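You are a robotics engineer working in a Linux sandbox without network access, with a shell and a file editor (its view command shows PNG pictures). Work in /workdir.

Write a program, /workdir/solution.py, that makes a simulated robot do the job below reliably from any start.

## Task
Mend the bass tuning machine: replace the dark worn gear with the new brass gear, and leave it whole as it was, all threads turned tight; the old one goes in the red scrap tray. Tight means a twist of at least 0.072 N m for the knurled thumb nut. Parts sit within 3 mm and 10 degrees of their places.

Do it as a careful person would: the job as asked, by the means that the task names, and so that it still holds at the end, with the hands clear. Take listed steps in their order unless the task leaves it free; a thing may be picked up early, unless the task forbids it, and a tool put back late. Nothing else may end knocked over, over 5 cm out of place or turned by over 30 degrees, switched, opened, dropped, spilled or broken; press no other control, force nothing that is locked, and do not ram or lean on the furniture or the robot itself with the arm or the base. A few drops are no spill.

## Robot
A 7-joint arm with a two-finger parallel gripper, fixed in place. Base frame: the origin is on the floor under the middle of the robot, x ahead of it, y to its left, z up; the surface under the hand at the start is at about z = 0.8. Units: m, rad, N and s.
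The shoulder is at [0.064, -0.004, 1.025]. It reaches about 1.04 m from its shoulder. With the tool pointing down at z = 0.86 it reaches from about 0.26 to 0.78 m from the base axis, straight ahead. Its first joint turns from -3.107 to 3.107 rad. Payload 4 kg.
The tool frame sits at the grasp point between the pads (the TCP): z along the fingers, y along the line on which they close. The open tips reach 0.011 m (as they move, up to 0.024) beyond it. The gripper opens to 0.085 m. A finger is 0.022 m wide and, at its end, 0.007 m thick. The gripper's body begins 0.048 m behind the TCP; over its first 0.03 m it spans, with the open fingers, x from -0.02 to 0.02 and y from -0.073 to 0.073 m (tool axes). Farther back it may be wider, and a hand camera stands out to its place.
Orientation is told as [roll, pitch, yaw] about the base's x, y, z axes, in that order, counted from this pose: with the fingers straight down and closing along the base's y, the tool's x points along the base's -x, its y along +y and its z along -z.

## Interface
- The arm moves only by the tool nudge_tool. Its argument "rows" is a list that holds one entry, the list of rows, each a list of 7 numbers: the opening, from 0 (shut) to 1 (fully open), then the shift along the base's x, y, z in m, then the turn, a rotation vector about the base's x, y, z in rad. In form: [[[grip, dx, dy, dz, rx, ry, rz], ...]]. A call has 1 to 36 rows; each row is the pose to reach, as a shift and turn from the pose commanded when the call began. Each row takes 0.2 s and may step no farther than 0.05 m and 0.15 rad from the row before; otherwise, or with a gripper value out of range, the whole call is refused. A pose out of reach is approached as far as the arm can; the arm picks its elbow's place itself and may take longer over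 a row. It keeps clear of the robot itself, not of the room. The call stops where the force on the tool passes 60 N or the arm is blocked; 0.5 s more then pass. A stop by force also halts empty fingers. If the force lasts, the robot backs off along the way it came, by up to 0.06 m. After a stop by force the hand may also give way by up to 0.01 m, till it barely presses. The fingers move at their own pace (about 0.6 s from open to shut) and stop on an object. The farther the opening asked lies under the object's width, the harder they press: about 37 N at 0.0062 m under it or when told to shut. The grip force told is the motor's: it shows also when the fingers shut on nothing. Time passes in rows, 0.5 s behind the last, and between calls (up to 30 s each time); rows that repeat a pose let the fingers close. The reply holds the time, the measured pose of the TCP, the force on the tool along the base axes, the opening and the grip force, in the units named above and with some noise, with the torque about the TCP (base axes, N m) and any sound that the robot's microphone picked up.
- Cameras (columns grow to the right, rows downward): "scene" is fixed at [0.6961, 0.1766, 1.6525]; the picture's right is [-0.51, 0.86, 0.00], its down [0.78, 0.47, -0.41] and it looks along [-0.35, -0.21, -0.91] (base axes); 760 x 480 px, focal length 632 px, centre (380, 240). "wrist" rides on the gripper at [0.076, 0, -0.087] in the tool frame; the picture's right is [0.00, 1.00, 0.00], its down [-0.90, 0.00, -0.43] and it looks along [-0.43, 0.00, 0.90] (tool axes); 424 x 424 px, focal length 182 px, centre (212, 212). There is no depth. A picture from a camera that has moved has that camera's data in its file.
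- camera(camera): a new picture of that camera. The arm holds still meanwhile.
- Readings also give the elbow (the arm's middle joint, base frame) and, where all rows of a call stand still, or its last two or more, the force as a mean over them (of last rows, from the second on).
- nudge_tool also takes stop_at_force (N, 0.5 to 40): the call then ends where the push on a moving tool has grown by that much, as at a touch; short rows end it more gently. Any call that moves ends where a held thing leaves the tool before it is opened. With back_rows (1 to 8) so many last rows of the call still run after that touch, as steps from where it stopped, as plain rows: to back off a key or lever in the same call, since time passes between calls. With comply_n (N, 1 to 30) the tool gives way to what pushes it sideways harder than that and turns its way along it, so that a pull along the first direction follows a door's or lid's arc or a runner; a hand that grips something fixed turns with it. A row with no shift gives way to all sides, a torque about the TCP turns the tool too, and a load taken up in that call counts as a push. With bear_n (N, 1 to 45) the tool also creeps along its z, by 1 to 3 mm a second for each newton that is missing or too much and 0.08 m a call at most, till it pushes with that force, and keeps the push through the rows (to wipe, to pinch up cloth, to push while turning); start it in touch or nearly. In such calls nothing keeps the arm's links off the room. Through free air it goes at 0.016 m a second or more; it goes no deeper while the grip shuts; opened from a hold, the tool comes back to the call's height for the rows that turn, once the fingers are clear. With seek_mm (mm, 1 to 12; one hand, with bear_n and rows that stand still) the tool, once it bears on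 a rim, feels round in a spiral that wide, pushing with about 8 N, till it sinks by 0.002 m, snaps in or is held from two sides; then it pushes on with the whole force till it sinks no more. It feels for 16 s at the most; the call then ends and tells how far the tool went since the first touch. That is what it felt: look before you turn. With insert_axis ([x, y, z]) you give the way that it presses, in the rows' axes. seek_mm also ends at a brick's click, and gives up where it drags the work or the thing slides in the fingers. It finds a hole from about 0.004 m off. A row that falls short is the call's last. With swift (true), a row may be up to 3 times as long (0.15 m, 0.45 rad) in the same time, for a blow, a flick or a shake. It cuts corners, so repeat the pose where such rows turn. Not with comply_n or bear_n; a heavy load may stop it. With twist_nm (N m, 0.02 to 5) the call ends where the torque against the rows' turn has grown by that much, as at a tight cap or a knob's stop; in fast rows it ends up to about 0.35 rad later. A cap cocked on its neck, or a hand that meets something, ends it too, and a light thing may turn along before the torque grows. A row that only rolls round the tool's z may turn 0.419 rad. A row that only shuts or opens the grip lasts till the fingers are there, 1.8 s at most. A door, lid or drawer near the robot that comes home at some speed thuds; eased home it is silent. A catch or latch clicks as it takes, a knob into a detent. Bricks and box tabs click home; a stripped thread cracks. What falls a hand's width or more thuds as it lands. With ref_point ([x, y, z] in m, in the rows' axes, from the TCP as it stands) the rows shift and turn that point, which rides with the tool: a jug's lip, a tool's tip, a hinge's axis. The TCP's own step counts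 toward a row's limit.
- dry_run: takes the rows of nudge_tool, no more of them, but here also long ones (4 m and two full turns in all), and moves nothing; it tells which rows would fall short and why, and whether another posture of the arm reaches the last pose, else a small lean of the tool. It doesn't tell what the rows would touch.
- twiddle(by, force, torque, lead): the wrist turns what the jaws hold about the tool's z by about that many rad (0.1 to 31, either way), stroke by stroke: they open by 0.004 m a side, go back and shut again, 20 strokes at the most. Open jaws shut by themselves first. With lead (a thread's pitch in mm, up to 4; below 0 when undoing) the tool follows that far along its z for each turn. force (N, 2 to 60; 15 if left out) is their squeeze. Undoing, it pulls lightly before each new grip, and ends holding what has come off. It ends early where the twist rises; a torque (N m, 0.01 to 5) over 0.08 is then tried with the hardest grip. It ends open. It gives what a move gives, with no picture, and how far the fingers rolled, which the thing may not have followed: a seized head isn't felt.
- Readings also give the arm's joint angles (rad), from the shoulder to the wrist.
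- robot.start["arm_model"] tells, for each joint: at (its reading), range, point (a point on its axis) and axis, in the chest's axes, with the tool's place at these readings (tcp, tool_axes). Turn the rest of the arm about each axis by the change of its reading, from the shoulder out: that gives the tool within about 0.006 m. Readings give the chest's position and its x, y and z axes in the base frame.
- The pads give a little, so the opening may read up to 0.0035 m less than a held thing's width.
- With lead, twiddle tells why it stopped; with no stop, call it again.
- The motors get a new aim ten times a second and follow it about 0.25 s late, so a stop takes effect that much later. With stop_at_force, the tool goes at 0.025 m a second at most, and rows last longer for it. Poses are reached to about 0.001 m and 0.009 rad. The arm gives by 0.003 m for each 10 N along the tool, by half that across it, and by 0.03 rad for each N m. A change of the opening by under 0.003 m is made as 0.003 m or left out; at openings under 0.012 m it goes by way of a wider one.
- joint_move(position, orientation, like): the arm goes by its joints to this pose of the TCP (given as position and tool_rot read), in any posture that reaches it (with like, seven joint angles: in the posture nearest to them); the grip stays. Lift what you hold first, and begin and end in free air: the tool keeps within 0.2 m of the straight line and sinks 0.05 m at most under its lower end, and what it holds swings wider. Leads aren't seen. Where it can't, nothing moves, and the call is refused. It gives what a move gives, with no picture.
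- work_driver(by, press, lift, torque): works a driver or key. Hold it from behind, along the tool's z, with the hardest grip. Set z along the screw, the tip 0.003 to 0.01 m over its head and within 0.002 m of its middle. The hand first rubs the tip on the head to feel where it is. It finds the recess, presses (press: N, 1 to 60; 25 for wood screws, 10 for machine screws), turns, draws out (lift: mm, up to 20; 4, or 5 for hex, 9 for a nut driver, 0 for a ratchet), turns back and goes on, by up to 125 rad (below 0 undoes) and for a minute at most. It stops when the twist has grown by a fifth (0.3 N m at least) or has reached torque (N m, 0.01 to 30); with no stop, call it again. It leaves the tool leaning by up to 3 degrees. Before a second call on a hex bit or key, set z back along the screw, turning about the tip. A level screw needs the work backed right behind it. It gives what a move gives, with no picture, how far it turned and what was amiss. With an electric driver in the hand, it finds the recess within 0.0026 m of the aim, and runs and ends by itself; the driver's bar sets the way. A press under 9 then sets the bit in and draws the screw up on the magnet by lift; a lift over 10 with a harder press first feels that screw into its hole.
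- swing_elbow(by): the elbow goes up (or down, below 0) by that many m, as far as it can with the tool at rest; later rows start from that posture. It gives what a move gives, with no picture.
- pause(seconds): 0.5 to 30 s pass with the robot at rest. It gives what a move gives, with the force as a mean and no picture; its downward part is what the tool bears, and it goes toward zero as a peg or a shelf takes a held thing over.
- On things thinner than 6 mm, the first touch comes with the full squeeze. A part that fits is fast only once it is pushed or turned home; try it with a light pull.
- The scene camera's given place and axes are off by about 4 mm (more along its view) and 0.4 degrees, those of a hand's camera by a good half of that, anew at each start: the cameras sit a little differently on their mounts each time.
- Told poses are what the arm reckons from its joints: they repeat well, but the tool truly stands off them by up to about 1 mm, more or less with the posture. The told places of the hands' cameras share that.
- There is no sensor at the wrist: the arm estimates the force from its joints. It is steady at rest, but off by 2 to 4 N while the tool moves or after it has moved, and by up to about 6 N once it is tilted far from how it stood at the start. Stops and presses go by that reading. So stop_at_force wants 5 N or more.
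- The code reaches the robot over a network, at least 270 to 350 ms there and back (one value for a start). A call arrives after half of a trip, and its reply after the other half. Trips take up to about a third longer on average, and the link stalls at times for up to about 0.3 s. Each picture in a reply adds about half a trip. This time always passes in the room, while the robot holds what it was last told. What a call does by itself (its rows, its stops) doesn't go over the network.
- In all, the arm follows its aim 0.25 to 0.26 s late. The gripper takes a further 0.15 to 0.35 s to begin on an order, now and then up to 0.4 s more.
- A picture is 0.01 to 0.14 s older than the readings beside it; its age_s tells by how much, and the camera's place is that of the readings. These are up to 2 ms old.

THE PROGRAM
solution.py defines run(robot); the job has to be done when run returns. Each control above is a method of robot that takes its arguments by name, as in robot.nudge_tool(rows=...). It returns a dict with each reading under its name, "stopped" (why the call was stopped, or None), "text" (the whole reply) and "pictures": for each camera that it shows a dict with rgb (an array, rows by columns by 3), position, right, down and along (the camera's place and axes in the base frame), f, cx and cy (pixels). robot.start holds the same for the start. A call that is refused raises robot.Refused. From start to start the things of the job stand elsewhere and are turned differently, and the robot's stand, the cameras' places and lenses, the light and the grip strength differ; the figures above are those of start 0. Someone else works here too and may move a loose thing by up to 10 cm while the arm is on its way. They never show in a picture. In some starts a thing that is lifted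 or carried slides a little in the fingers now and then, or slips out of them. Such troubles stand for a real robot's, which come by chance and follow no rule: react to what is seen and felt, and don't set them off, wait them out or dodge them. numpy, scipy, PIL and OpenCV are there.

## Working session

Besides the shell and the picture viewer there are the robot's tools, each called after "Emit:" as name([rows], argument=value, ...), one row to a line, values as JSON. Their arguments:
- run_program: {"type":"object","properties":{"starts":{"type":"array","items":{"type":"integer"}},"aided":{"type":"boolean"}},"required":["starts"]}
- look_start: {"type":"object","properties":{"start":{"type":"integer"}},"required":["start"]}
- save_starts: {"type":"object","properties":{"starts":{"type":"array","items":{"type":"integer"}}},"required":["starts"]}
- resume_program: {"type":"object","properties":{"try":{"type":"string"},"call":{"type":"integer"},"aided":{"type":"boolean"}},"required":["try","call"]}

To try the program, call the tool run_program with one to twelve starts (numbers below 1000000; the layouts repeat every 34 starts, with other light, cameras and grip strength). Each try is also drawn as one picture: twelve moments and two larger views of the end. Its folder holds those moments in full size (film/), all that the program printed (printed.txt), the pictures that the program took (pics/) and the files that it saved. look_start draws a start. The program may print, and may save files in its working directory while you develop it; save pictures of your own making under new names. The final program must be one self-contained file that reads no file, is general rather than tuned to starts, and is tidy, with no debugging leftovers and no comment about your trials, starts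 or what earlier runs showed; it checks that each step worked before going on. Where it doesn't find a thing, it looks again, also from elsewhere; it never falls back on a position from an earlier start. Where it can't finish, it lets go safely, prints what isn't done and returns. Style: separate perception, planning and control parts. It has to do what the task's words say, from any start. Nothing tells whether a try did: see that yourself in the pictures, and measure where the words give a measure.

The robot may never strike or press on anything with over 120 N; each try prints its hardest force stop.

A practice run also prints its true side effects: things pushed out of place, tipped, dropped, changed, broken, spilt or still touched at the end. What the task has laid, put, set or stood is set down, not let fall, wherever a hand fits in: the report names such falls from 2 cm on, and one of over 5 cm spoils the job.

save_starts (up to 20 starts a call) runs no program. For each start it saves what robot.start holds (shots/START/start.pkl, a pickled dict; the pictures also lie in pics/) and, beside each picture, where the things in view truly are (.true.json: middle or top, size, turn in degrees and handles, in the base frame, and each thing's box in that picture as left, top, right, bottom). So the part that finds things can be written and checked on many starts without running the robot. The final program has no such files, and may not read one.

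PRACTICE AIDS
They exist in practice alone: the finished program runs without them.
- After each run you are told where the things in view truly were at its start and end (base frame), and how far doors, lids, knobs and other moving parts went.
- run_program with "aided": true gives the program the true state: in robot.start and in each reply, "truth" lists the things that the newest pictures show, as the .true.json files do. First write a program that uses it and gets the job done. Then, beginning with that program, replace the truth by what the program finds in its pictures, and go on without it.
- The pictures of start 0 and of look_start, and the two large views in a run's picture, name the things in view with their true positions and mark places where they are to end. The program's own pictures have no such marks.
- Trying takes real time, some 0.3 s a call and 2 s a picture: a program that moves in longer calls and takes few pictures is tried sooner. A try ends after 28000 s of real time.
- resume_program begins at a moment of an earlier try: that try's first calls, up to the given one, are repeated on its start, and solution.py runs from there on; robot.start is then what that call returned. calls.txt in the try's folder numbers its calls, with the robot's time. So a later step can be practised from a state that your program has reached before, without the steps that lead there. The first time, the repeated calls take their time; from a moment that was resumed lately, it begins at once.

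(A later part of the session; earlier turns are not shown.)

```bash
cd /workdir; cat src/a_model.py src/b_perception.py
```

```text
"""Mend a bass tuning machine: swap its worn gear for the new brass one.

The thumb nut and the washer come off and are set aside, the worn gear goes into the scrap
tray, and the new gear, the washer and the nut go back on; the nut is then turned tight.

The file has four parts: the things' shapes, perception, planning and control.
Units are m, rad and N. The machine's own frame has its origin on the bench under the post,
u toward the worm and v to the left of that.
"""
from collections import namedtuple
from dataclasses import dataclass, replace
from enum import Enum
from itertools import chain, product

import cv2
import numpy as np
from scipy.ndimage import gaussian_filter1d, map_coordinates, maximum_filter
from scipy.optimize import least_squares
from scipy.spatial import cKDTree
from scipy.spatial.transform import Rotation


# ======================================================================================
# Shapes of the things and of the robot
# ======================================================================================

@dataclass(frozen=True)
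class Part:
    """A ring-shaped part of the stack on the post."""
    name: str
    radius: float       # half-way up the teeth or the knurl
    bore: float         # half the width of the hole
    height: float
    seat: float         # height of its underside over the bench when it is fitted
    width: float        # what the jaws read when they hold it
    square: bool = False
    dark: bool = False

    @property
    def top(self):
        return self.seat + self.height


OLD_GEAR = Part('worn gear', 0.013, 0.0045, 0.009, 0.044, 0.0275, square=True, dark=True)
NEW_GEAR = Part('brass gear', 0.013, 0.0045, 0.009, 0.044, 0.0275, square=True)
WASHER = Part('washer', 0.0095, 0.003, 0.006, 0.053, 0.0189)
NUT = Part('thumb nut', 0.009, 0.0025, 0.011, 0.059, 0.0179)

NOMINAL_BENCH = 0.8
BASE = (0.0324, 0.0586, 0.006)      # the machine's wooden foot: half u, half v, height
BLOCK = (0.0277, 0.035, 0.040)      # the wooden block on it
PLATE = (0.023, 0.030, 0.043)       # the steel plate on the block
KEY = (0.0195, -0.068, 0.050)       # middle of the clover key: u, v, height
TRAY_FLOOR, TRAY_RIM = 0.004, 0.020

Box = namedtuple('Box', 'u v z')    # each a pair: from, to
MACHINE_BOXES = [
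    Box((-BASE[0], BASE[0]), (-BASE[1], BASE[1]), (0.0, BASE[2])),
    Box((-BLOCK[0], BLOCK[0]), (-BLOCK[1], BLOCK[1]), (0.0, PLATE[2])),
    Box((0.013, 0.026), (-0.055, 0.026), (0.0, 0.054)),             # the worm
    Box((0.0, 0.039), (-0.074, -0.054), (0.038, KEY[2])),           # the key's side leaves
    Box((0.0105, 0.0285), (-0.086, -0.068), (0.038, KEY[2])),       # the key's end leaf
    Box((-0.010, 0.010), (-0.010, 0.010), (0.0, NUT.top))]          # the post with its stack

SHOULDER = np.array([0.06, 0.0, 1.025])
WRIST_REACH = 0.722                 # from the shoulder
HAND_LENGTH = 0.31                  # from the wrist to the TCP
FULL_OPENING = 0.085
TIP_REACH = 0.0237                  # how far the nearly shut finger tips reach past the TCP
CAMERA_SIDE, CAMERA_UP = 0.076, 0.087


def unit(angle):
    return np.stack([np.cos(angle), np.sin(angle)], -1)


def wrap(angle, period=2 * np.pi):
    return (angle + period / 2) % period - period / 2


def bearing(vector):
    return np.arctan2(vector[..., 1], vector[..., 0])


def turned(points, angle):
    """Points in the plane, turned about the origin."""
    points = np.asarray(points, float)
    return points[..., :1] * unit(angle) + points[..., 1:2] * unit(angle + np.pi / 2)


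def at_height(xy, z):
    xy = np.asarray(xy, float)
    return np.concatenate([xy, np.broadcast_to(z, xy.shape[:-1])[..., None]], -1)


@dataclass(frozen=True)
class Machine:
    """Where the tuning machine stands."""
    post: np.ndarray
    heading: float
    bench: float

    def to_world(self, uv):
        return self.post + turned(uv, self.heading)

    def to_local(self, xy):
        return turned(np.asarray(xy)[..., :2] - self.post, -self.heading)

    def covers(self, xy, box):
        return np.all(np.abs(self.to_local(xy)) < box[:2])


# ======================================================================================
# Perception
# ======================================================================================

@dataclass(frozen=True)
class Grid:
    """A square patch of a level plane; rows run along x and columns along y."""
    centre: np.ndarray
    half: float
    cell: float

    @property
    def middle(self):
        return int(round(self.half / self.cell))

    def points(self):
        steps = np.arange(-self.middle, self.middle + 1) * self.cell
        return self.centre + np.stack(np.meshgrid(steps, steps, indexing='ij'), -1)

    def place(self, index):
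        return self.centre + (np.asarray(index) - self.middle) * self.cell

    def lookup(self, values, xy):
        index = np.rint((xy - self.centre) / self.cell).astype(int) + self.middle
        index = index.clip(0, 2 * self.middle)
        return values[index[..., 0], index[..., 1]]


class View:
    """A picture with its camera, and colour channels measured against the bench's grey."""

    def __init__(self, picture, mount_error=np.zeros(6), on_wrist=False):
        self.told_position = np.array(picture['position'], float)
        self.told_axes = np.array([picture[k] for k in ('right', 'down', 'along')], float)
        self.focal = picture['f']
        self.middle = np.array([picture['cx'], picture['cy']]) - 0.5
        self.correct(mount_error)
        rgb = picture['rgb'].astype(np.float32)
        red, green, blue = np.moveaxis((rgb + 6) / (self._bench_colour(rgb) + 6), -1, 0)
        warm, yellow = np.log(red / green), np.log(green / blue)
        self.light = np.log((red + green) / 2)
        self.warmth = red - blue
        self.red = np.clip((warm - 2 * np.abs(yellow) - 0.05) / 0.1, 0, 1)
        self.wood = np.clip((np.minimum(warm, yellow) - 0.03) / 0.08, 0, 1) * (1 - self.red)
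        self.brown = (self.wood * np.clip((0.15 - self.light) / 0.2, 0, 1)
                      * np.clip((0.28 - yellow) / 0.08, 0, 1))
        self.tint = np.hypot(warm, yellow)
        self.bare = np.float32((self.tint < 0.1) & (self.light > -0.7) & (self.light < 0.5))
        self.unhidden = np.ones_like(self.light)
        if on_wrist:
            self.unhidden[int(self.middle[1] + 0.05 * self.focal):] = 0     # the fingers' rows

    def showing(self, part):
        """The channel in which this part's face stands out as bright."""
        return 0.5 * self.brown if part.dark else self.light

    def correct(self, mount_error):
        """Allow for the camera's shift and turn on its mount, both in its own axes."""
        self.position = self.told_position + mount_error[:3] @ self.told_axes
        self.axes = Rotation.from_rotvec(mount_error[3:]).as_matrix() @ self.told_axes

    def _bench_colour(self, rgb):
        """The commonest colour at bench height in the arm's working range."""
        xy = Grid(SHOULDER[:2], 0.75, 0.01).points()
        near = np.linalg.norm(xy - SHOULDER[:2], axis=-1)
        points = at_height(xy[(near > 0.3) & (near < 0.75) & (xy[..., 0] > 0.1)], NOMINAL_BENCH)
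        pixels = self.project(points)
        inside = ((pixels > 0) & (pixels < np.array(rgb.shape[1::-1]) - 1)).all(-1)
        if inside.sum() < 50:
            return np.median(rgb.reshape(-1, 3), 0)
        columns, rows = np.unique(np.rint(pixels[inside]).astype(int), axis=0).T
        colours = rgb[rows, columns] + 1
        level = colours.mean(1)
        plain = (level > 45) & (level < 190) & (np.ptp(colours, axis=1) < 0.25 * level)
        colours = colours[plain] if plain.sum() > 20 else colours
        level = colours.mean(1, keepdims=True)
        return (np.median(colours / level, 0) * np.median(level)).astype(np.float32)

    def project(self, points):
        local = (points - self.position) @ self.axes.T
        return self.middle + self.focal * local[..., :2] / np.maximum(local[..., 2:], 1e-3)

    def sample(self, channel, points, outside=0.0):
        pixels = np.moveaxis(self.project(points), -1, 0)[::-1]
        return map_coordinates(channel, pixels, order=1, cval=outside)

    def plan(self, channel, grid, z, outside=0.0):
        """The channel as it would look from straight above if all were at height z."""
        return self.sample(channel, at_height(grid.points(), z), outside)


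def find_edges(view, channel, points, normals, reach):
    """Along each level normal: the offset and steepness (per mm) of the sharpest rise."""
    step = 0.0002
    offsets = np.arange(-reach, reach + step / 2, step)
    lines = points[:, None] + offsets[:, None] * at_height(normals, 0.0)[:, None]
    slope = gaussian_filter1d(view.sample(channel, lines), 3, axis=1, order=1, mode='nearest')
    peak = slope.argmax(1).clip(1, len(offsets) - 2)
    before, best, after = (slope[np.arange(len(points)), peak + k] for k in (-1, 0, 1))
    fraction = np.clip(0.5 * (before - after) / np.minimum(before - 2 * best + after, -1e-9), -1, 1)
    return offsets[peak] + step * fraction, best * 0.001 / step


def strongest_peaks(score, grid, spacing, least, most=6):
    """Indices of the best local maxima of a score map."""
    crest = (score == maximum_filter(score, int(spacing / grid.cell) | 1)) & (score >= least)
    chosen = []
    for index in sorted(np.argwhere(crest), key=lambda i: -score[tuple(i)]):
        if all(np.linalg.norm(index - other) * grid.cell > spacing / 2 for other in chosen):
            chosen.append(index)
            if len(chosen) == most:
                break
    return chosen


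# ---- The machine ----

def spot_machines(view, bench, centre, radius):
    """Rough poses of whatever looks like the machine near centre, best first."""
    grid = Grid(centre, radius + 0.11, 0.004)
    bright = np.clip(view.light / 0.4, 0, 1) * (1 - np.maximum(view.wood, view.red))
    layers = [view.plan(view.wood, grid, bench + BASE[2]),
              view.plan(view.wood, grid, bench + PLATE[2], outside=1.0),
              view.plan(bright, grid, bench + KEY[2])]
    offsets = Grid(np.zeros(2), 0.11, grid.cell).points()
    headings = np.radians(np.arange(0, 360, 6))
    scores = []
    for heading in headings:
        local = turned(offsets, -heading)
        u, v = np.abs(local[..., 0]), np.abs(local[..., 1])
        beyond = np.maximum(u - BASE[0], v - BASE[1])
        from_key = np.linalg.norm(local - KEY[:2], axis=-1)
        foot = (u < BASE[0] - 0.003) & (v > BLOCK[1] + 0.003) & (v < BASE[1] - 0.003)
        around = (beyond > 0.008) & (beyond < 0.02)
        plate = (u < PLATE[0] - 0.003) & (v < PLATE[1] - 0.003)
        key, by_key = from_key < 0.012, (from_key > 0.024) & (from_key < 0.03) & (v > -KEY[1])
        kernels = [foot / foot.sum() - around / around.sum(), -0.7 * plate / plate.sum(),
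                   0.5 * (key / key.sum() - by_key / by_key.sum())]
        scores.append(sum(cv2.filter2D(layer, -1, kernel.astype(np.float32))
                          for layer, kernel in zip(layers, kernels)))
    best, best_heading = np.max(scores, 0), headings[np.argmax(scores, 0)]
    best[np.linalg.norm(grid.points() - centre, axis=-1) > radius] = 0
    return [Machine(grid.place(i), best_heading[tuple(i)], bench)
            for i in strongest_peaks(best, grid, 0.1, 0.7, most=2)]


def machine_outline(machine):
    """Points on the machine's wooden edges, with level normals that point onto the wood."""
    lines = [((-PLATE[0], -0.024), (-PLATE[0], 0.024), PLATE[2], (-1, 0), 14)]
    for side in (-1, 1):
        foot_end, plate_end = side * BASE[1], side * PLATE[1]
        lines += [((-0.016, plate_end), (0.008, plate_end), PLATE[2], (0, side), 10),
                  ((-0.026, foot_end), (0.004, foot_end), BASE[2], (0, -side), 10),
                  ((-BASE[0], side * 0.047), (-BASE[0], side * 0.054), BASE[2], (1, 0), 4)]
    lines += [((0.008, BASE[1]), (0.026, BASE[1]), BASE[2], (0, -1), 6),
              ((BASE[0], 0.047), (BASE[0], 0.054), BASE[2], (-1, 0), 4),
              ((-BLOCK[0], -0.031), (-BLOCK[0], 0.031), BLOCK[2], (1, 0), 14)]
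    points = np.vstack([at_height(machine.to_world(np.linspace(a, b, n)), machine.bench + z)
                        for a, b, z, _, n in lines])
    normals = np.vstack([np.tile(normal, (n, 1)) for *_, normal, n in lines])
    return points, turned(normals, machine.heading)


def measure_machine(views, guess):
    """Fit the machine's pose and the wrist camera's mount error to views from several sides.

    Returns both, and the share of the outline that was found where the fit puts it.
    """
    usual_error = 0.004

    def posed(x):
        for view in views:
            view.correct(x[3:])
        return Machine(x[:2], x[2], guess.bench)

    def misses(x, edges):
        points, _ = machine_outline(posed(x))
        return np.concatenate([((view.project(points) - pixels) * across).sum(1)[sharp]
                               for view, (pixels, across, sharp) in zip(views, edges)])

    def costs(x, edges):
        return np.r_[np.arcsinh(misses(x, edges) / 0.3) / 2, x[3:] / usual_error]

    x = np.r_[guess.post, guess.heading, np.zeros(6)]
    for reach in (0.008, 0.005, 0.003, 0.002, 0.002):
        points, normals = machine_outline(posed(x))
        edges = []
        for view in views:
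            offset, steepness = find_edges(view, view.warmth, points, normals, reach)
            found = points + at_height(offset[:, None] * normals, 0.0)
            pixels = view.project(found)
            along = view.project(found + at_height(1e-4 * turned(normals, np.pi / 2), 0.0)) - pixels
            across = turned(along, np.pi / 2) / np.linalg.norm(along, axis=1, keepdims=True)
            edges.append((pixels, across, steepness > 0.05))
        x = least_squares(costs, x, x_scale=1e-3, args=(edges,)).x
    share = (np.abs(misses(x, edges)) < 0.8).sum() / (len(views) * len(points))
    return posed(x), x[3:], share


def clear_of_machine(view, machine):
    """The mask of the pixels that show neither the machine nor the fingers."""
    mask, margin = view.unhidden.copy(), np.array([-0.003, 0.003])
    for box in MACHINE_BOXES:
        corners = machine.to_world(list(product(box.u + margin, box.v + margin)))
        pixels = view.project(np.vstack([at_height(corners, machine.bench + z) for z in box.z]))
        cv2.fillConvexPoly(mask, cv2.convexHull(np.int32(pixels.clip(-9999, 9999))), 0)
    return mask


# ---- The loose parts ----

Lie = Enum('Lie', 'FLAT ON_RIM OVERTURNED')


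@dataclass(frozen=True)
class Sighting:
    """A part as it was seen."""
    xy: np.ndarray
    support: float          # the height of what it rests on
    score: float
    turn: float = 0.0       # of a square bore; on its rim, the way that its underside faces
    lie: Lie = Lie.FLAT


def spot_rings(view, part, centre, half, support, least):
    """Sightings of rings like this part that lie flat at the height support, best first."""
    z = support + part.height
    grid = Grid(np.asarray(centre[:2]), half + 0.02, 0.001)
    light = cv2.GaussianBlur(view.plan(view.showing(part), grid, z), (0, 0), 0.7)
    rim_gap, bore_gap = (0.003, 0.003) if part.square else (0.002, 0.002)

    def shifted(offset):
        shift = np.float32([[1, 0, -offset[1] / grid.cell], [0, 1, -offset[0] / grid.cell]])
        return cv2.warpAffine(light, shift, light.shape[::-1], borderMode=cv2.BORDER_REPLICATE)

    points = grid.points()
    slant = (points - view.position[:2]) / (view.position[2] - z)
    rim, bore = [], []
    for direction in unit(np.arange(16) * np.pi / 8):
        face = shifted(direction * (part.radius - rim_gap))
        wall = np.maximum(-slant @ direction, 0) * part.height
        spots = points + direction * (part.radius + rim_gap + wall[..., None])
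        rim.append(np.clip((face - grid.lookup(light, spots)) / 0.25, -1, 1))
        hole = shifted(direction * (part.bore + bore_gap)) - shifted(direction * part.bore * 0.3)
        bore.append(np.clip(hole / 0.2, -1, 1))
    rim, bore = np.mean(rim, 0), np.mean(bore, 0)
    score = cv2.GaussianBlur(rim * (0.6 + 0.4 * bore), (0, 0), 0.7) * (rim > 0)
    score[np.abs(points - grid.centre).max(-1) > half] = 0
    return [Sighting(grid.place(i), support, score[tuple(i)])
            for i in strongest_peaks(score, grid, 2 * part.radius, least)]


def measure_ring(view, part, sighting):
    """Sharpen a sighting by the edges of the ring's top face."""
    top, turn = at_height(sighting.xy, sighting.support + part.height), sighting.turn
    light = np.exp(view.showing(part))
    directions = unit(np.arange(88) * np.pi / 44)
    for reach in (0.003, 0.002, 0.002):
        slant = (top[:2] - view.position[:2]) / (view.position[2] - top[2])
        clear = directions[directions @ slant * part.height > -0.001]
        rim = top + at_height(clear * part.radius, 0.0)
        offsets, steepness = find_edges(view, light, rim, -clear, reach)
        rows = [np.c_[clear, np.ones(len(clear)), np.zeros(len(clear))]]
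        values, weights = [-offsets], [steepness > 0.3 * np.median(steepness)]
        if part.square:
            turn = bore_turn(view, part, top, light)
            normals = np.repeat(unit(turn + np.arange(4) * np.pi / 2), 9, 0)
            spread = np.tile(np.linspace(-0.0025, 0.0025, 9), 4)[:, None]
            edge = normals * part.bore + spread * turned(normals, np.pi / 2)
        else:
            normals = directions[::2]
            edge = normals * part.bore
        offsets, steepness = find_edges(view, light, top + at_height(edge, 0.0), normals, reach)
        rows.append(np.c_[normals, np.zeros(len(normals)), np.ones(len(normals))])
        values.append(offsets)
        weights.append(steepness > 0.3 * np.median(steepness))
        rows, values, weights = (np.concatenate(a) for a in (rows, values, weights))
        fit = least_squares(lambda x: np.r_[np.arcsinh((rows @ x - values)[weights] / 0.0008),
                                            x[2:] / 0.0003], np.zeros(4), x_scale=1e-3)
        top[:2] += fit.x[:2]
    return replace(sighting, xy=top[:2], turn=turn)


def bore_turn(view, part, top, light):
    """The direction of a side of the square bore, from its four-fold pattern of light."""
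    angles = np.arange(72) * np.pi / 36
    rings = np.linspace(0.9, 1.6, 8)[:, None, None] * part.bore * unit(angles)
    profile = view.sample(light, top + at_height(rings, 0.0)).mean(0)
    return np.angle((profile * np.exp(4j * angles)).sum()) / 4


def spot_standing(view, machine, part, centre, half, least):
    """Sightings of lone strips that look like this part standing on its rim, best first."""
    grid, z = Grid(np.asarray(centre[:2]), half + 0.02, 0.001), machine.bench + 1.5 * part.radius
    clear = clear_of_machine(view, machine)
    shown = view.plan(view.showing(part), grid, z)
    mask = np.uint8(cv2.morphologyEx(shown, cv2.MORPH_TOPHAT, disc(0.008, grid)) > 0.27)
    mask[view.plan(clear, grid, z) < 0.5] = 0
    for operation in (cv2.MORPH_CLOSE, cv2.MORPH_OPEN):
        mask = cv2.morphologyEx(mask, operation, disc(0.001, grid))
    _, labels, boxes, _ = cv2.connectedComponentsWithStats(mask)
    sizes = boxes[:, 4] * grid.cell ** 2 / (2 * part.radius * part.height)
    sightings = []
    for label in np.flatnonzero((sizes > 0.5) & (sizes < 2.0)):
        points = grid.place(np.argwhere(labels == label))
        middle = points.mean(0)
        spreads, axes = np.linalg.eigh(np.cov(points.T))
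        thickness, length = np.sqrt(12 * spreads)
        across, along = ((points - middle) @ axes).T
        to_shorter_side = axes[:, 0] * (1 if np.mean(across * along ** 2) < 0 else -1)
        around = at_height(middle + (part.radius + 0.007) * unit(np.arange(24) * np.pi / 12), z)
        alone = view.sample(np.max([view.bare, view.red, 1 - clear], 0), around).mean()
        score = alone - np.hypot(thickness - part.height, 0.7 * (length - 2 * part.radius)) / 0.06
        inside = np.abs(middle - grid.centre).max() < half
        if inside and score > least and length > 1.15 * thickness:
            turn = bearing(to_shorter_side)
            sightings.append(Sighting(middle, machine.bench, score, turn, Lie.ON_RIM))
    return sorted(sightings, key=lambda s: -s.score)


# ---- The tray and whatever else stands about ----

def disc(radius, grid):
    size = 2 * int(round(radius / grid.cell)) + 1
    return cv2.getStructuringElement(cv2.MORPH_ELLIPSE, (size, size))


def spot_trays(view, machine):
    """Places near the machine with a broad patch of plain red, best first."""
    grid = Grid(machine.post, 0.45, 0.003)
    red = view.plan(view.red, grid, machine.bench + TRAY_RIM / 2)
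    score = cv2.GaussianBlur(red, (0, 0), 0.014 / grid.cell)
    score[np.linalg.norm(grid.points() - machine.post, axis=-1) > 0.4] = 0
    return [grid.place(i) for i in strongest_peaks(score, grid, 0.1, 0.4, most=3)]


def measure_tray(view, machine, near):
    """The outline of as much of the tray as shows from above, or None."""
    grid = Grid(near, 0.15, 0.001)
    red = (view.plan(view.red * view.unhidden, grid, machine.bench + TRAY_RIM) > 0.5)
    red = cv2.morphologyEx(red.astype(np.uint8), cv2.MORPH_OPEN, disc(0.001, grid))
    outlines = []
    for contour in cv2.findContours(red, cv2.RETR_EXTERNAL, cv2.CHAIN_APPROX_SIMPLE)[0]:
        hull = cv2.convexHull(contour)
        short, long = np.sort(cv2.minAreaRect(hull)[1]) * grid.cell
        solid = cv2.contourArea(contour) > 0.6 * cv2.contourArea(hull)
        if solid and 0.03 < short < 0.1 and long < 0.13:
            outlines.append(grid.place(hull[:, 0, ::-1]))
    return min(outlines, key=lambda o: np.linalg.norm(o.mean(0) - near), default=None)


def depth_inside(outline, xy):
    """How far a point lies inside an outline; below zero outside it."""
    return cv2.pointPolygonTest(np.float32(outline * 1000), tuple(xy * 1000.0), True) / 1000


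def tray_still_there(view, machine, outline):
    """Whether the red that now shows about an outline lies within it."""
    grid = Grid(outline.mean(0), 0.1, 0.003)
    red = grid.points()[view.plan(view.red, grid, machine.bench + TRAY_RIM) > 0.5]
    depths = np.array([depth_inside(outline, xy) for xy in red])
    within, astray = (depths > -0.005).sum(), ((depths <= -0.005) & (depths > -0.03)).sum()
    return within > 30 and astray < 0.1 * within


def find_obstacles(view, machine, centre, half):
    """Points on the tops of all that stands on the bench around centre.

    The machine is known by its shape. The rest gets a height by its look: broad wood is the
    guitar, with pegs all round it; red is a tray, with walls round a free floor; bright metal
    stands higher than dark or coloured things.
    """
    grid = Grid(np.asarray(centre[:2]), half + 0.04, 0.002)
    unexplained = clear_of_machine(view, machine)
    points = []
    for box in MACHINE_BOXES:
        steps = [np.linspace(a, b, int((b - a) / 0.003) + 2) for a, b in (box.u, box.v)]
        points.append(at_height(machine.to_world(list(product(*steps))), machine.bench + box.z[1]))

    def cells(mask, height, least_radius):
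        seen = view.plan(mask * unexplained, grid, machine.bench + height) > 0.5
        return cv2.morphologyEx(seen.astype(np.uint8), cv2.MORPH_OPEN, disc(least_radius, grid))

    _, labels, boxes, _ = cv2.connectedComponentsWithStats(cells(view.wood, 0.05, 0.002))
    broad = boxes[:, 2:4].max(1) * grid.cell > 0.04
    guitar = (broad[labels] & (labels > 0)).astype(np.uint8)
    low = ((view.tint > 0.16) | (view.light < -0.7)) & (view.red < 0.5)
    red = cv2.morphologyEx(cells(view.red, TRAY_RIM, 0.002), cv2.MORPH_CLOSE, disc(0.016, grid))
    walls = red - cv2.erode(red, disc(0.006, grid))
    layers = [(guitar, 0.06), (cv2.dilate(guitar, disc(0.026, grid)), 0.036),
              (cells((view.light > 0.55) & (view.tint < 0.16), 0.02, 0.002), 0.02),
              (cells(low, 0.015, 0.002), 0.018), (walls, TRAY_RIM)]
    points += [at_height(grid.points()[mask > 0], machine.bench + z) for mask, z in layers]
    points = np.vstack(points)
    return points[np.abs(points[:, :2] - grid.centre).max(1) <= half]
```

```bash
cd /workdir; cat src/c_planning.py; sed -n 1,330p src/d_control.py
```

```text
# ======================================================================================
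# Planning
# ======================================================================================

TIP_GAP = 0.0015                    # finger tips end this far over a held part's underside
GRIP_HEIGHT = TIP_REACH + TIP_GAP   # so the TCP stands this far over that underside
ELBOW_ROOM = 0.011                  # how much wider than a part the jaws open to take it
TRAVEL = 0.105                      # TCP height over the bench at which a held part clears all


@dataclass(frozen=True)
class Pose:
    """A TCP pose: turned by yaw about the vertical, then leaned by a level rotation vector."""
    position: np.ndarray
    yaw: float
    lean: np.ndarray

    @property
    def xy(self):
        return self.position[:2]

    @property
    def z(self):
        return self.position[2]

    @property
    def rotation(self):
        return Rotation.from_rotvec([*self.lean, 0]) * Rotation.from_rotvec([0, 0, self.yaw])

    @property
    def up(self):
        return self.rotation.apply([0, 0, 1])

    def backed_off(self, distance):
        return replace(self, position=self.position + distance * self.up)

    def at(self, z):
        return replace(self, position=at_height(self.xy, z))

    def raised(self, height):
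        return self.at(self.z + height)


def upright(xy, z, yaw):
    return Pose(at_height(xy, z), yaw, np.zeros(2))


def azimuth(xy):
    return bearing(xy[:2] - SHOULDER[:2])


def easy_yaw(xy):
    """The yaw at which the last joint is in the middle of its range."""
    return azimuth(xy) + np.pi


def too_far(pose):
    return np.linalg.norm(pose.backed_off(HAND_LENGTH).position - SHOULDER) >= WRIST_REACH


def in_reach(pose):
    return not too_far(pose) and np.linalg.norm(pose.xy - SHOULDER[:2]) > 0.22


def reaching(xy, z, yaw):
    """The pose at this place, leaned outward just as far as reaching it takes."""
    pose = upright(xy, z, yaw)
    for angle in np.arange(0, 0.5, 0.01):
        pose = replace(pose, lean=angle * unit(azimuth(xy) - np.pi / 2))
        if not too_far(pose):
            break
    return pose


def camera_over(xy, z, yaw=None):
    """The pose that puts the wrist camera at height z straight over a place."""
    yaw = easy_yaw(xy) if yaw is None else yaw
    return reaching(xy + CAMERA_SIDE * unit(yaw), z - CAMERA_UP, yaw)


def clearance(obstacles, pose, opening):
    """The least gap between the hand at this pose and the obstacles; below zero they overlap."""
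    if not len(obstacles):
        return np.inf
    x, y, z = ((obstacles - pose.position) @ pose.rotation.as_matrix()).T
    over_tips, half = z + TIP_REACH, opening / 2
    tiers = [(0.0, 0.0, 0.011, half + 0.008), (0.018, 0.0, 0.0135, half + 0.022),
             (0.036, 0.0, 0.0195, half + 0.034), (0.06, 0.0, 0.02, 0.073),
             (0.09, -0.03, 0.075, 0.073)]
    return min(np.maximum(np.maximum(np.abs(x - middle) - half_x, np.abs(y) - half_y),
                          start - over_tips).min() for start, middle, half_x, half_y in tiers)


def grasp_pose(xy, support, yaw, tilt=0.0, aside=0.0):
    """The pose that grips a part lying at xy, leaned by tilt about the line the jaws close on."""
    pose = Pose(at_height(xy + aside * unit(yaw), support), yaw, tilt * unit(yaw + np.pi / 2))
    tips = pose.position + [0, 0, TIP_GAP + 0.011 * np.sin(abs(tilt))]
    return replace(pose, position=tips + TIP_REACH * pose.up)


@dataclass(frozen=True)
class Grasp:
    pose: Pose
    tilt: float
    end_tilt: float         # the tilt at which to set the part down again
    true_to_post: bool      # the part can go from this grip straight onto the post


def ways_to_grip(part, sighting):
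    """Yields cost, yaw, tilt, shift along the pads and end tilt of each grip worth weighing.

    A part that doesn't lie right is taken leaning to one side and set down leaning to the
    other: that quarter turn stands an overturned one on its rim and lays a standing one flat.
    Where there is no room for that, a standing one is first just carried into the open.
    """
    easy, steps = easy_yaw(sighting.xy), np.arange(-9, 10)
    dodges = [(2 * abs(tilt) + 60 * abs(aside), tilt, aside)
              for tilt, aside in product(steps * 0.05, (0.0, -0.005, 0.005))]
    if sighting.lie is Lie.OVERTURNED:
        for turn in np.arange(-8, 9) * np.pi / 12:
            yield 1 - abs(np.sin(turn)), easy + turn, np.radians(50), -0.0034, -np.pi / 4
    elif sighting.lie is Lie.ON_RIM:
        for side in (1, -1):
            yaw = easy + wrap(sighting.turn + np.pi * (side > 0) - easy)
            for tilt in np.linspace(0, 0.55, 6):
                yield 2 * (0.55 - tilt), yaw, side * tilt, -0.002 * side * tilt, -side * np.pi / 4
            for cost, tilt, aside in dodges:
                yield 2 + cost, yaw, tilt, aside, tilt
    else:
        first = easy + wrap(sighting.turn - easy, np.pi / 2) if part.square else easy
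        for step, (cost, tilt, aside) in product(steps, dodges):
            askew = cost > 0 or (part.square and step % 6 != 0)
            if part.height - TIP_GAP - 0.011 * np.sin(abs(tilt)) > 0.0027:
                yield askew + cost, first + step * np.pi / 12, tilt, aside, tilt


def plan_grasp(part, sighting, obstacles):
    """The best way to take a loose part, or None if the hand fits nowhere."""
    distance = np.linalg.norm(obstacles[:, :2] - sighting.xy, axis=1)
    own = (distance < part.radius + 0.006) & (obstacles[:, 2] < sighting.support + 0.021)
    obstacles = obstacles[~own & (obstacles[:, 2] > sighting.support + 0.001)]
    best, best_cost = None, np.inf
    for oddness, yaw, tilt, aside, end_tilt in ways_to_grip(part, sighting):
        twist = abs(yaw - easy_yaw(sighting.xy))
        cost = oddness + 0.1 * twist
        if cost >= best_cost or twist > 2.0:
            continue
        pose = grasp_pose(sighting.xy, sighting.support, yaw, tilt, aside)
        poses = [pose]
        if sighting.lie is Lie.OVERTURNED:
            poses.append(grasp_pose(sighting.xy, sighting.support, yaw, end_tilt))
        if all(in_reach(p.backed_off(0.04)) for p in poses):
            gap = min(clearance(obstacles, p, part.width + ELBOW_ROOM) for p in poses)
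            cost += 100 * max(0.0, 0.008 - gap) + 1000 * max(0.0, 0.002 - gap)
            if gap > -0.002 and cost < best_cost:
                direct = sighting.lie is Lie.FLAT and oddness == 0
                best, best_cost = Grasp(pose, tilt, end_tilt, direct), cost
    return best


def plan_parking(view, machine, obstacles, avoid, tilt, wanted_room):
    """The pose at which to set a part down on the near side of the machine, or None."""
    places = machine.to_world(Grid(np.array([-0.13, 0.0]), 0.22, 0.01).points().reshape(-1, 2))
    local = machine.to_local(places)
    reach = np.linalg.norm(places - SHOULDER[:2], axis=1)
    places = places[(local[:, 0] < -0.08) & (local[:, 0] > -0.2) & (reach > 0.33) & (reach < 0.68)]
    rims = at_height(places[:, None] + 0.035 * unit(np.arange(8) * np.pi / 4), machine.bench)
    places = places[(view.sample(view.unhidden, rims) > 0.5).all(1)]
    things = np.vstack([obstacles, at_height(np.reshape(avoid, (-1, 2)), machine.bench + 0.02)])
    room = cKDTree(things[:, :2]).query(places)[0]
    cost = np.linalg.norm(places - machine.post, axis=1) + 6 * np.maximum(0, wanted_room - room)
    for xy in places[[i for i in np.argsort(cost) if room[i] > 0.04]]:
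        sideways = [easy_yaw(xy) + np.pi / 2, easy_yaw(xy) - np.pi / 2]
        for yaw in [machine.heading + np.pi] if abs(tilt) < 0.1 else sideways:
            pose = grasp_pose(xy, machine.bench, yaw, tilt)
            if in_reach(pose.at(machine.bench + TRAVEL)) and clearance(things, pose, 0.04) > 0.005:
                return pose
    return None


def plan_scrapping(outline, obstacles, machine):
    """The pose at which to let go of the worn gear in the tray, or None if it finds no room.

    The gear goes down to the tray's floor where the fingers fit in beside it. Where the
    guitar overhangs too much of the tray for that, the finger tips stop just over the rim.
    """
    opening = OLD_GEAR.width + 0.006
    edge = np.vstack([np.linspace(a, b, int(np.linalg.norm(b - a) / 0.003) + 2)
                      for a, b in zip(outline, np.roll(outline, 1, 0))])
    middle = edge.mean(0)
    wall = at_height(edge + 0.003 * unit(bearing(middle - edge)), machine.bench + TRAY_RIM)
    high = obstacles[obstacles[:, 2] > machine.bench + TRAY_RIM + 0.001]
    places = Grid(middle, 0.05, 0.002).points().reshape(-1, 2)
    inside = np.array([depth_inside(outline, xy) for xy in places]) - 0.016
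    overhang = cKDTree(high[:, :2]).query(places)[0] - 0.014 if len(high) else np.inf
    room = np.minimum(inside, overhang)
    order = np.argsort(-room + 0.05 * np.linalg.norm(places - middle, axis=1))
    order = order[room[order] > -0.002][:40]
    for height, things, least in ((TRAY_FLOOR, np.vstack([high, wall]), 0.003),
                                  (TRAY_RIM, high, 0.001), (TRAY_RIM, high, -0.002)):
        for turn in (0.0, 0.4, -0.4, 0.8, -0.8):
            for xy in places[order]:
                pose = reaching(xy, machine.bench + 0.07, machine.heading + np.pi + turn)
                lowest = machine.bench + height + 0.016 * np.linalg.norm(pose.lean)
                pose = pose.at(lowest).backed_off(GRIP_HEIGHT)
                if clearance(things, pose, opening) > least:
                    return pose
    return None


# ======================================================================================
# Control
# ======================================================================================

THREAD_PITCH_MM = 0.8
THREAD_LEAD = THREAD_PITCH_MM / 1000 / (2 * np.pi)      # per rad
THREAD_TURN = 40.0      # from the thread's start to the seat
START_TURN = 2.4        # how far the nut is turned on before the fingers first let go
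TIGHT_NM = 0.17         # well over the 0.072 N m asked for, well under what harms the thread
OVERHEAD = TRAVEL + CAMERA_UP
ATTEMPTS = 6


class Failure(Exception):
    """The job can't go on."""


class Dropped(Exception):
    """The part is not, or no longer, between the fingers."""


class Arm:
    """Moves the hand to absolute poses and watches over what it holds."""

    def __init__(self, robot):
        self.robot = robot
        self.reading = robot.start
        self.opening = FULL_OPENING
        self.held = None
        self._take_measured_pose()

    @property
    def position(self):
        return np.array(self.reading['position'], float)

    @property
    def z(self):
        return self.position[2]

    @property
    def measured(self):
        rotation = Rotation.from_euler('xyz', self.reading['tool_rot'])
        up = rotation.apply([0, 0, 1])
        lean = np.array([-up[1], up[0]]) / np.sinc(np.arccos(min(up[2], 1.0)) / np.pi)
        yaw = (Rotation.from_rotvec([*lean, 0]).inv() * rotation).as_rotvec()[2]
        by_joint = easy_yaw(self.position) + self.reading['joint angles'][6]
        return Pose(self.position, by_joint + wrap(yaw - by_joint), lean)

    def _take_measured_pose(self):
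        self.aim = self.measured
        self._calls = 1

    def move(self, goal=None, opening=None, step=0.035, hold=0, **options):
        """Go to a pose on an arc about the arm's base; returns why it was stopped, if it was."""
        start = self.aim
        if goal is None:
            goal = start
        elif goal.yaw != start.yaw:
            goal = replace(goal, yaw=easy_yaw(goal.xy) + wrap(goal.yaw - easy_yaw(goal.xy)))
        if opening is not None:
            self.opening = opening
        path = self._path(start, goal, step)
        path += path[-1:] * hold
        batch = 36 if abs(goal.yaw - start.yaw) < 2.5 else 18
        for first in range(0, len(path), batch):
            poses = path[first:first + batch]
            undo = self.aim.rotation.inv()
            rows = [[self.opening / FULL_OPENING, *(pose.position - self.aim.position),
                     *(pose.rotation * undo).as_rotvec()] for pose in poses]
            self.reading = self.robot.nudge_tool(rows=[np.array(rows).tolist()], **options)
            fell_short = self.reading['stopped'] or 'out of reach' in self.reading['text']
            if fell_short or 'bear_n' in options:
                self._take_measured_pose()
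                break
            # Rows count from the commanded pose, which isn't told: track it through the readings.
            self._calls = min(self._calls + 1, 4)
            drift = (self.position - poses[-1].position) / self._calls
            self.aim = replace(poses[-1], position=poses[-1].position + drift)
        self._check_hold()
        return self.reading['stopped']

    @staticmethod
    def _path(start, goal, step):
        a, b = (np.r_[np.linalg.norm(p.xy - SHOULDER[:2]), azimuth(p.xy), p.z, p.yaw, p.lean]
                for p in (start, goal))
        change = b - a
        length = np.linalg.norm(change[:3] * [1, max(a[0], b[0]), 1])
        turn = abs(change[3]) + np.linalg.norm(change[4:])
        count = int(max(1, np.ceil(length / step), np.ceil(turn / 0.14)))
        return [Pose(at_height(SHOULDER[:2] + q[0] * unit(q[1]), q[2]), q[3], q[4:])
                for q in np.linspace(a, b, count + 1)[1:]]

    def _check_hold(self):
        if self.held is None:
            return
        left = 'left the tool' in (self.reading['stopped'] or '')
        if left or self.reading['gripper_width'] < self.held.width - 0.012:
            self.held = None
            raise Dropped

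    def go(self, goal, opening=None):
        """Move through free air; anything in the way is a failure."""
        for _ in range(2):
            stopped = self.move(goal, opening)
            if np.linalg.norm(self.position - goal.position) < 0.006:
                return
        raise Failure(f'the arm did not get to {np.round(goal.position, 3)}: {stopped}')

    def untwist(self):
        """High over the bench, take the posture with every joint far from its ends."""
        position = self.position
        try:
            self.reading = self.robot.joint_move(
                position=position.tolist(), orientation=[0.0, 0.0, wrap(easy_yaw(position))],
                like=[azimuth(position), 0.4, 0.0, 1.4, 0.0, 1.35, 0.0])
        except self.robot.Refused:
            return
        self._take_measured_pose()
        self._check_hold()

    def feel(self, goal, force=5):
        """Creep toward a pose; True if something was touched on the way.

        The force reading wanders, so a touch counts only when it is felt twice at one place.
        """
        stops = []
        while self.move(goal, step=0.002, hold=1, stop_at_force=force):
            stops.append(self.position)
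            if len(stops) > 8 or len(stops) > 1 and np.linalg.norm(stops[-1] - stops[-2]) < 0.0008:
                return True
        return False

    def set_opening(self, opening):
        self.move(opening=opening, hold=3)

    def grip(self, part):
        self.set_opening(0.0)
        self.held = part
        self._check_hold()

    def release(self, room=ELBOW_ROOM):
        width, self.held = self.reading['gripper_width'], None
        self.set_opening(min(width + room, FULL_OPENING))

    def twiddle(self, **options):
        self.reading = self.robot.twiddle(force=20, **options)
        self.opening = self.reading['gripper_width']
        self._take_measured_pose()
        stopped = self.reading['stopped'] or ''
        if 'nothing' in stopped:
            raise Dropped
        return stopped, self.reading['fingers rolled']

    def wait(self, seconds):
        self.reading = self.robot.pause(seconds=seconds)


class Job:
    """The repair, step by step."""

    def __init__(self, robot):
        self.robot = robot
        self.arm = Arm(robot)
        self.machine = None
        self.mount_error = np.zeros(6)
        self.overview = None            # the picture in which the machine was first spotted
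        self.tray = None                # where the tray was last seen
        self.last_seen = {}             # part -> where it last lay off the post
        self.on_post = {NUT, WASHER, OLD_GEAR}
        self.upset = set()              # parts that fell or were tipped: they may be on their rims
        self.overturned = set()         # parts that were felt to be upside down
        self.not_done = []

    def steps(self):
        return [('find the tuning machine', self.find_machine),
                ('find the brass gear and the scrap tray', self.take_stock),
                ('take off the thumb nut', lambda: self.take_off(NUT)),
                ('take off the washer', lambda: self.take_off(WASHER)),
                ('put the worn gear in the scrap tray', self.discard_worn_gear),
                ('fit the brass gear', lambda: self.fit(NEW_GEAR)),
                ('fit the washer', lambda: self.fit(WASHER)),
                ('fit the thumb nut and turn it tight', lambda: self.fit(NUT))]

    # ---- Getting about and looking ----

    @property
    def bench(self):
        return self.machine.bench if self.machine else NOMINAL_BENCH

    @property
    def work_yaw(self):
        """The yaw at which the fingers close along the worm, clear of it."""
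        return self.machine.heading + np.pi

    def rise(self):
        aim, z = self.arm.aim, self.bench + TRAVEL
        lacking = (z - aim.z) / aim.up[2]
        if lacking > 0.003:
            self.arm.move(aim.backed_off(min(0.035, lacking)), step=0.005)
        if lacking > 0.035:
            top = aim.backed_off(lacking)
            self.arm.go(top if in_reach(top) else reaching(top.xy, z, top.yaw))

    def travel(self, pose, opening=None):
        self.rise()
        self.arm.go(pose, opening)

    def over_post(self, opening=None):
        self.travel(reaching(self.machine.post, self.bench + TRAVEL, self.work_yaw), opening)

    def look(self, camera='wrist'):
        picture = self.robot.camera(camera=camera)['pictures'][camera]
        return View(picture, self.mount_error, True) if camera == 'wrist' else View(picture)

    def look_down_on(self, xy, yaw=None):
        self.travel(camera_over(xy, self.bench + OVERHEAD, yaw))
        return self.look()

    def survey(self):
        """Ever more pictures of the bench, by the scene camera and from the hand."""
        yield self.look('scene')
        if self.machine:
            places = self.machine.to_world([(-0.08, 0), (-0.05, -0.2), (-0.05, 0.2), (0.08, -0.1),
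                                            (-0.18, -0.1), (-0.18, 0.15)])
        else:
            places = SHOULDER[:2] + 0.55 * unit(azimuth(self.arm.position) * 0.3
                                                + np.array([0, 0.55, 1.1, -0.55, -1.1]))
        for xy in places:
            pose = camera_over(xy, self.bench + (0.27 if self.machine else 0.36))
            if in_reach(pose):
                self.travel(pose)
                yield self.look()
                yield self.look('scene')

    # ---- Finding things ----

    def find_machine(self):
        self.arm.untwist()
        for view in self.survey():
            for guess in spot_machines(view, NOMINAL_BENCH, SHOULDER[:2] + [0.25, 0], 0.75):
                reachable = in_reach(upright(guess.post, NOMINAL_BENCH + 0.09, 0.0))
                if reachable and self.confirm_machine(guess):
                    self.overview = view
                    return
        raise Failure('the tuning machine is nowhere to be seen')

    def confirm_machine(self, guess):
        """Measure the machine from above and by touch, which also calibrates the wrist camera."""
        first_yaw = easy_yaw(guess.post) + np.pi / 2
        high = max(self.arm.z + CAMERA_UP - 0.1, guess.bench + 0.26)
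        self.travel(camera_over(guess.post, high, first_yaw), FULL_OPENING)
        views = [self.look_down_on(guess.post, yaw=first_yaw)]
        nearer = spot_machines(views[0], guess.bench, guess.post, 0.03)
        if not nearer:
            return False
        guess = nearer[0]
        views += [self.look_down_on(guess.post, first_yaw - turn) for turn in (np.pi / 2, np.pi)]
        fits = [measure_machine(views, replace(guess, heading=guess.heading + flip))
                for flip in (0.0, np.pi)]
        machine, _, share = max(fits, key=lambda fit: fit[2])
        if share < 0.8:
            return False
        self.machine = machine
        bench = machine.bench + self.feel_stack(NUT.top - 0.015) - NUT.top
        if abs(bench - machine.bench) > 0.012:
            raise Failure('no thumb nut can be felt on the post')
        self.machine, self.mount_error, _ = measure_machine(views, replace(machine, bench=bench))
        return True

    def feel_stack(self, lowest=OLD_GEAR.seat - 0.003):
        """How high over the bench the parts on the post reach, felt on both sides of the stud."""
        self.over_post()
        self.arm.set_opening(0.012)
        self.arm.feel(upright(self.machine.post, self.bench + lowest + TIP_REACH, self.work_yaw))
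        return self.arm.z - TIP_REACH - self.bench

    def take_stock(self):
        self.find_tray()
        self.find_loose(NEW_GEAR)

    def find_tray(self):
        """Look down on the tray; returns the picture and the tray's outline."""
        def guesses():
            if self.tray is not None:
                yield self.tray
            for view in chain([self.overview], self.survey()):
                yield from spot_trays(view, self.machine)

        for xy in guesses():
            for _ in range(3):
                pose = camera_over(xy, self.bench + 0.2, self.work_yaw)
                if not in_reach(pose) or self.machine.to_local(xy)[0] > 0.16:
                    break
                self.travel(pose)
                view = self.look()
                outline = measure_tray(view, self.machine, xy)
                if outline is None:
                    break
                middle = (outline.min(0) + outline.max(0)) / 2
                if np.linalg.norm(middle - xy) < 0.02:
                    self.tray = middle
                    return view, outline
                xy = middle
        raise Failure('the scrap tray is nowhere to be seen')

    def among_clutter(self, xy):
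        """Beyond the machine lie other people's things, some of which look like a part."""
        return self.machine.to_local(xy)[0] > 0.05

    def sightings(self, view, part, centre, half, least):
        """Sightings of a loose part, without the stack on the post and the other loose parts."""
        found = spot_rings(view, part, centre, half, self.bench, least)
        if part in self.upset:
            found += [s for s in spot_standing(view, self.machine, part, centre, half, 0.88)
                      if not self.among_clutter(s.xy)]
        others = [xy for other, xy in self.last_seen.items() if other is not part]
        return [replace(s, support=self.bench + BASE[2]) if self.machine.covers(s.xy, BASE) else s
                for s in found if not self.machine.covers(s.xy, BLOCK)
                and all(np.linalg.norm(s.xy - xy) > 0.014 for xy in others)]

    def find_loose(self, part):
        """Look down on a part that lies off the post; returns the picture and the sighting."""
        def guesses():
            if part in self.last_seen:
                yield self.last_seen[part]
            first = [] if part in self.last_seen else [self.overview]
            for view in chain(first, self.survey()):
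                found = self.sightings(view, part, self.machine.to_world((-0.05, 0)), 0.38, 0.75)
                yield from (s.xy for s in found[:3])
```

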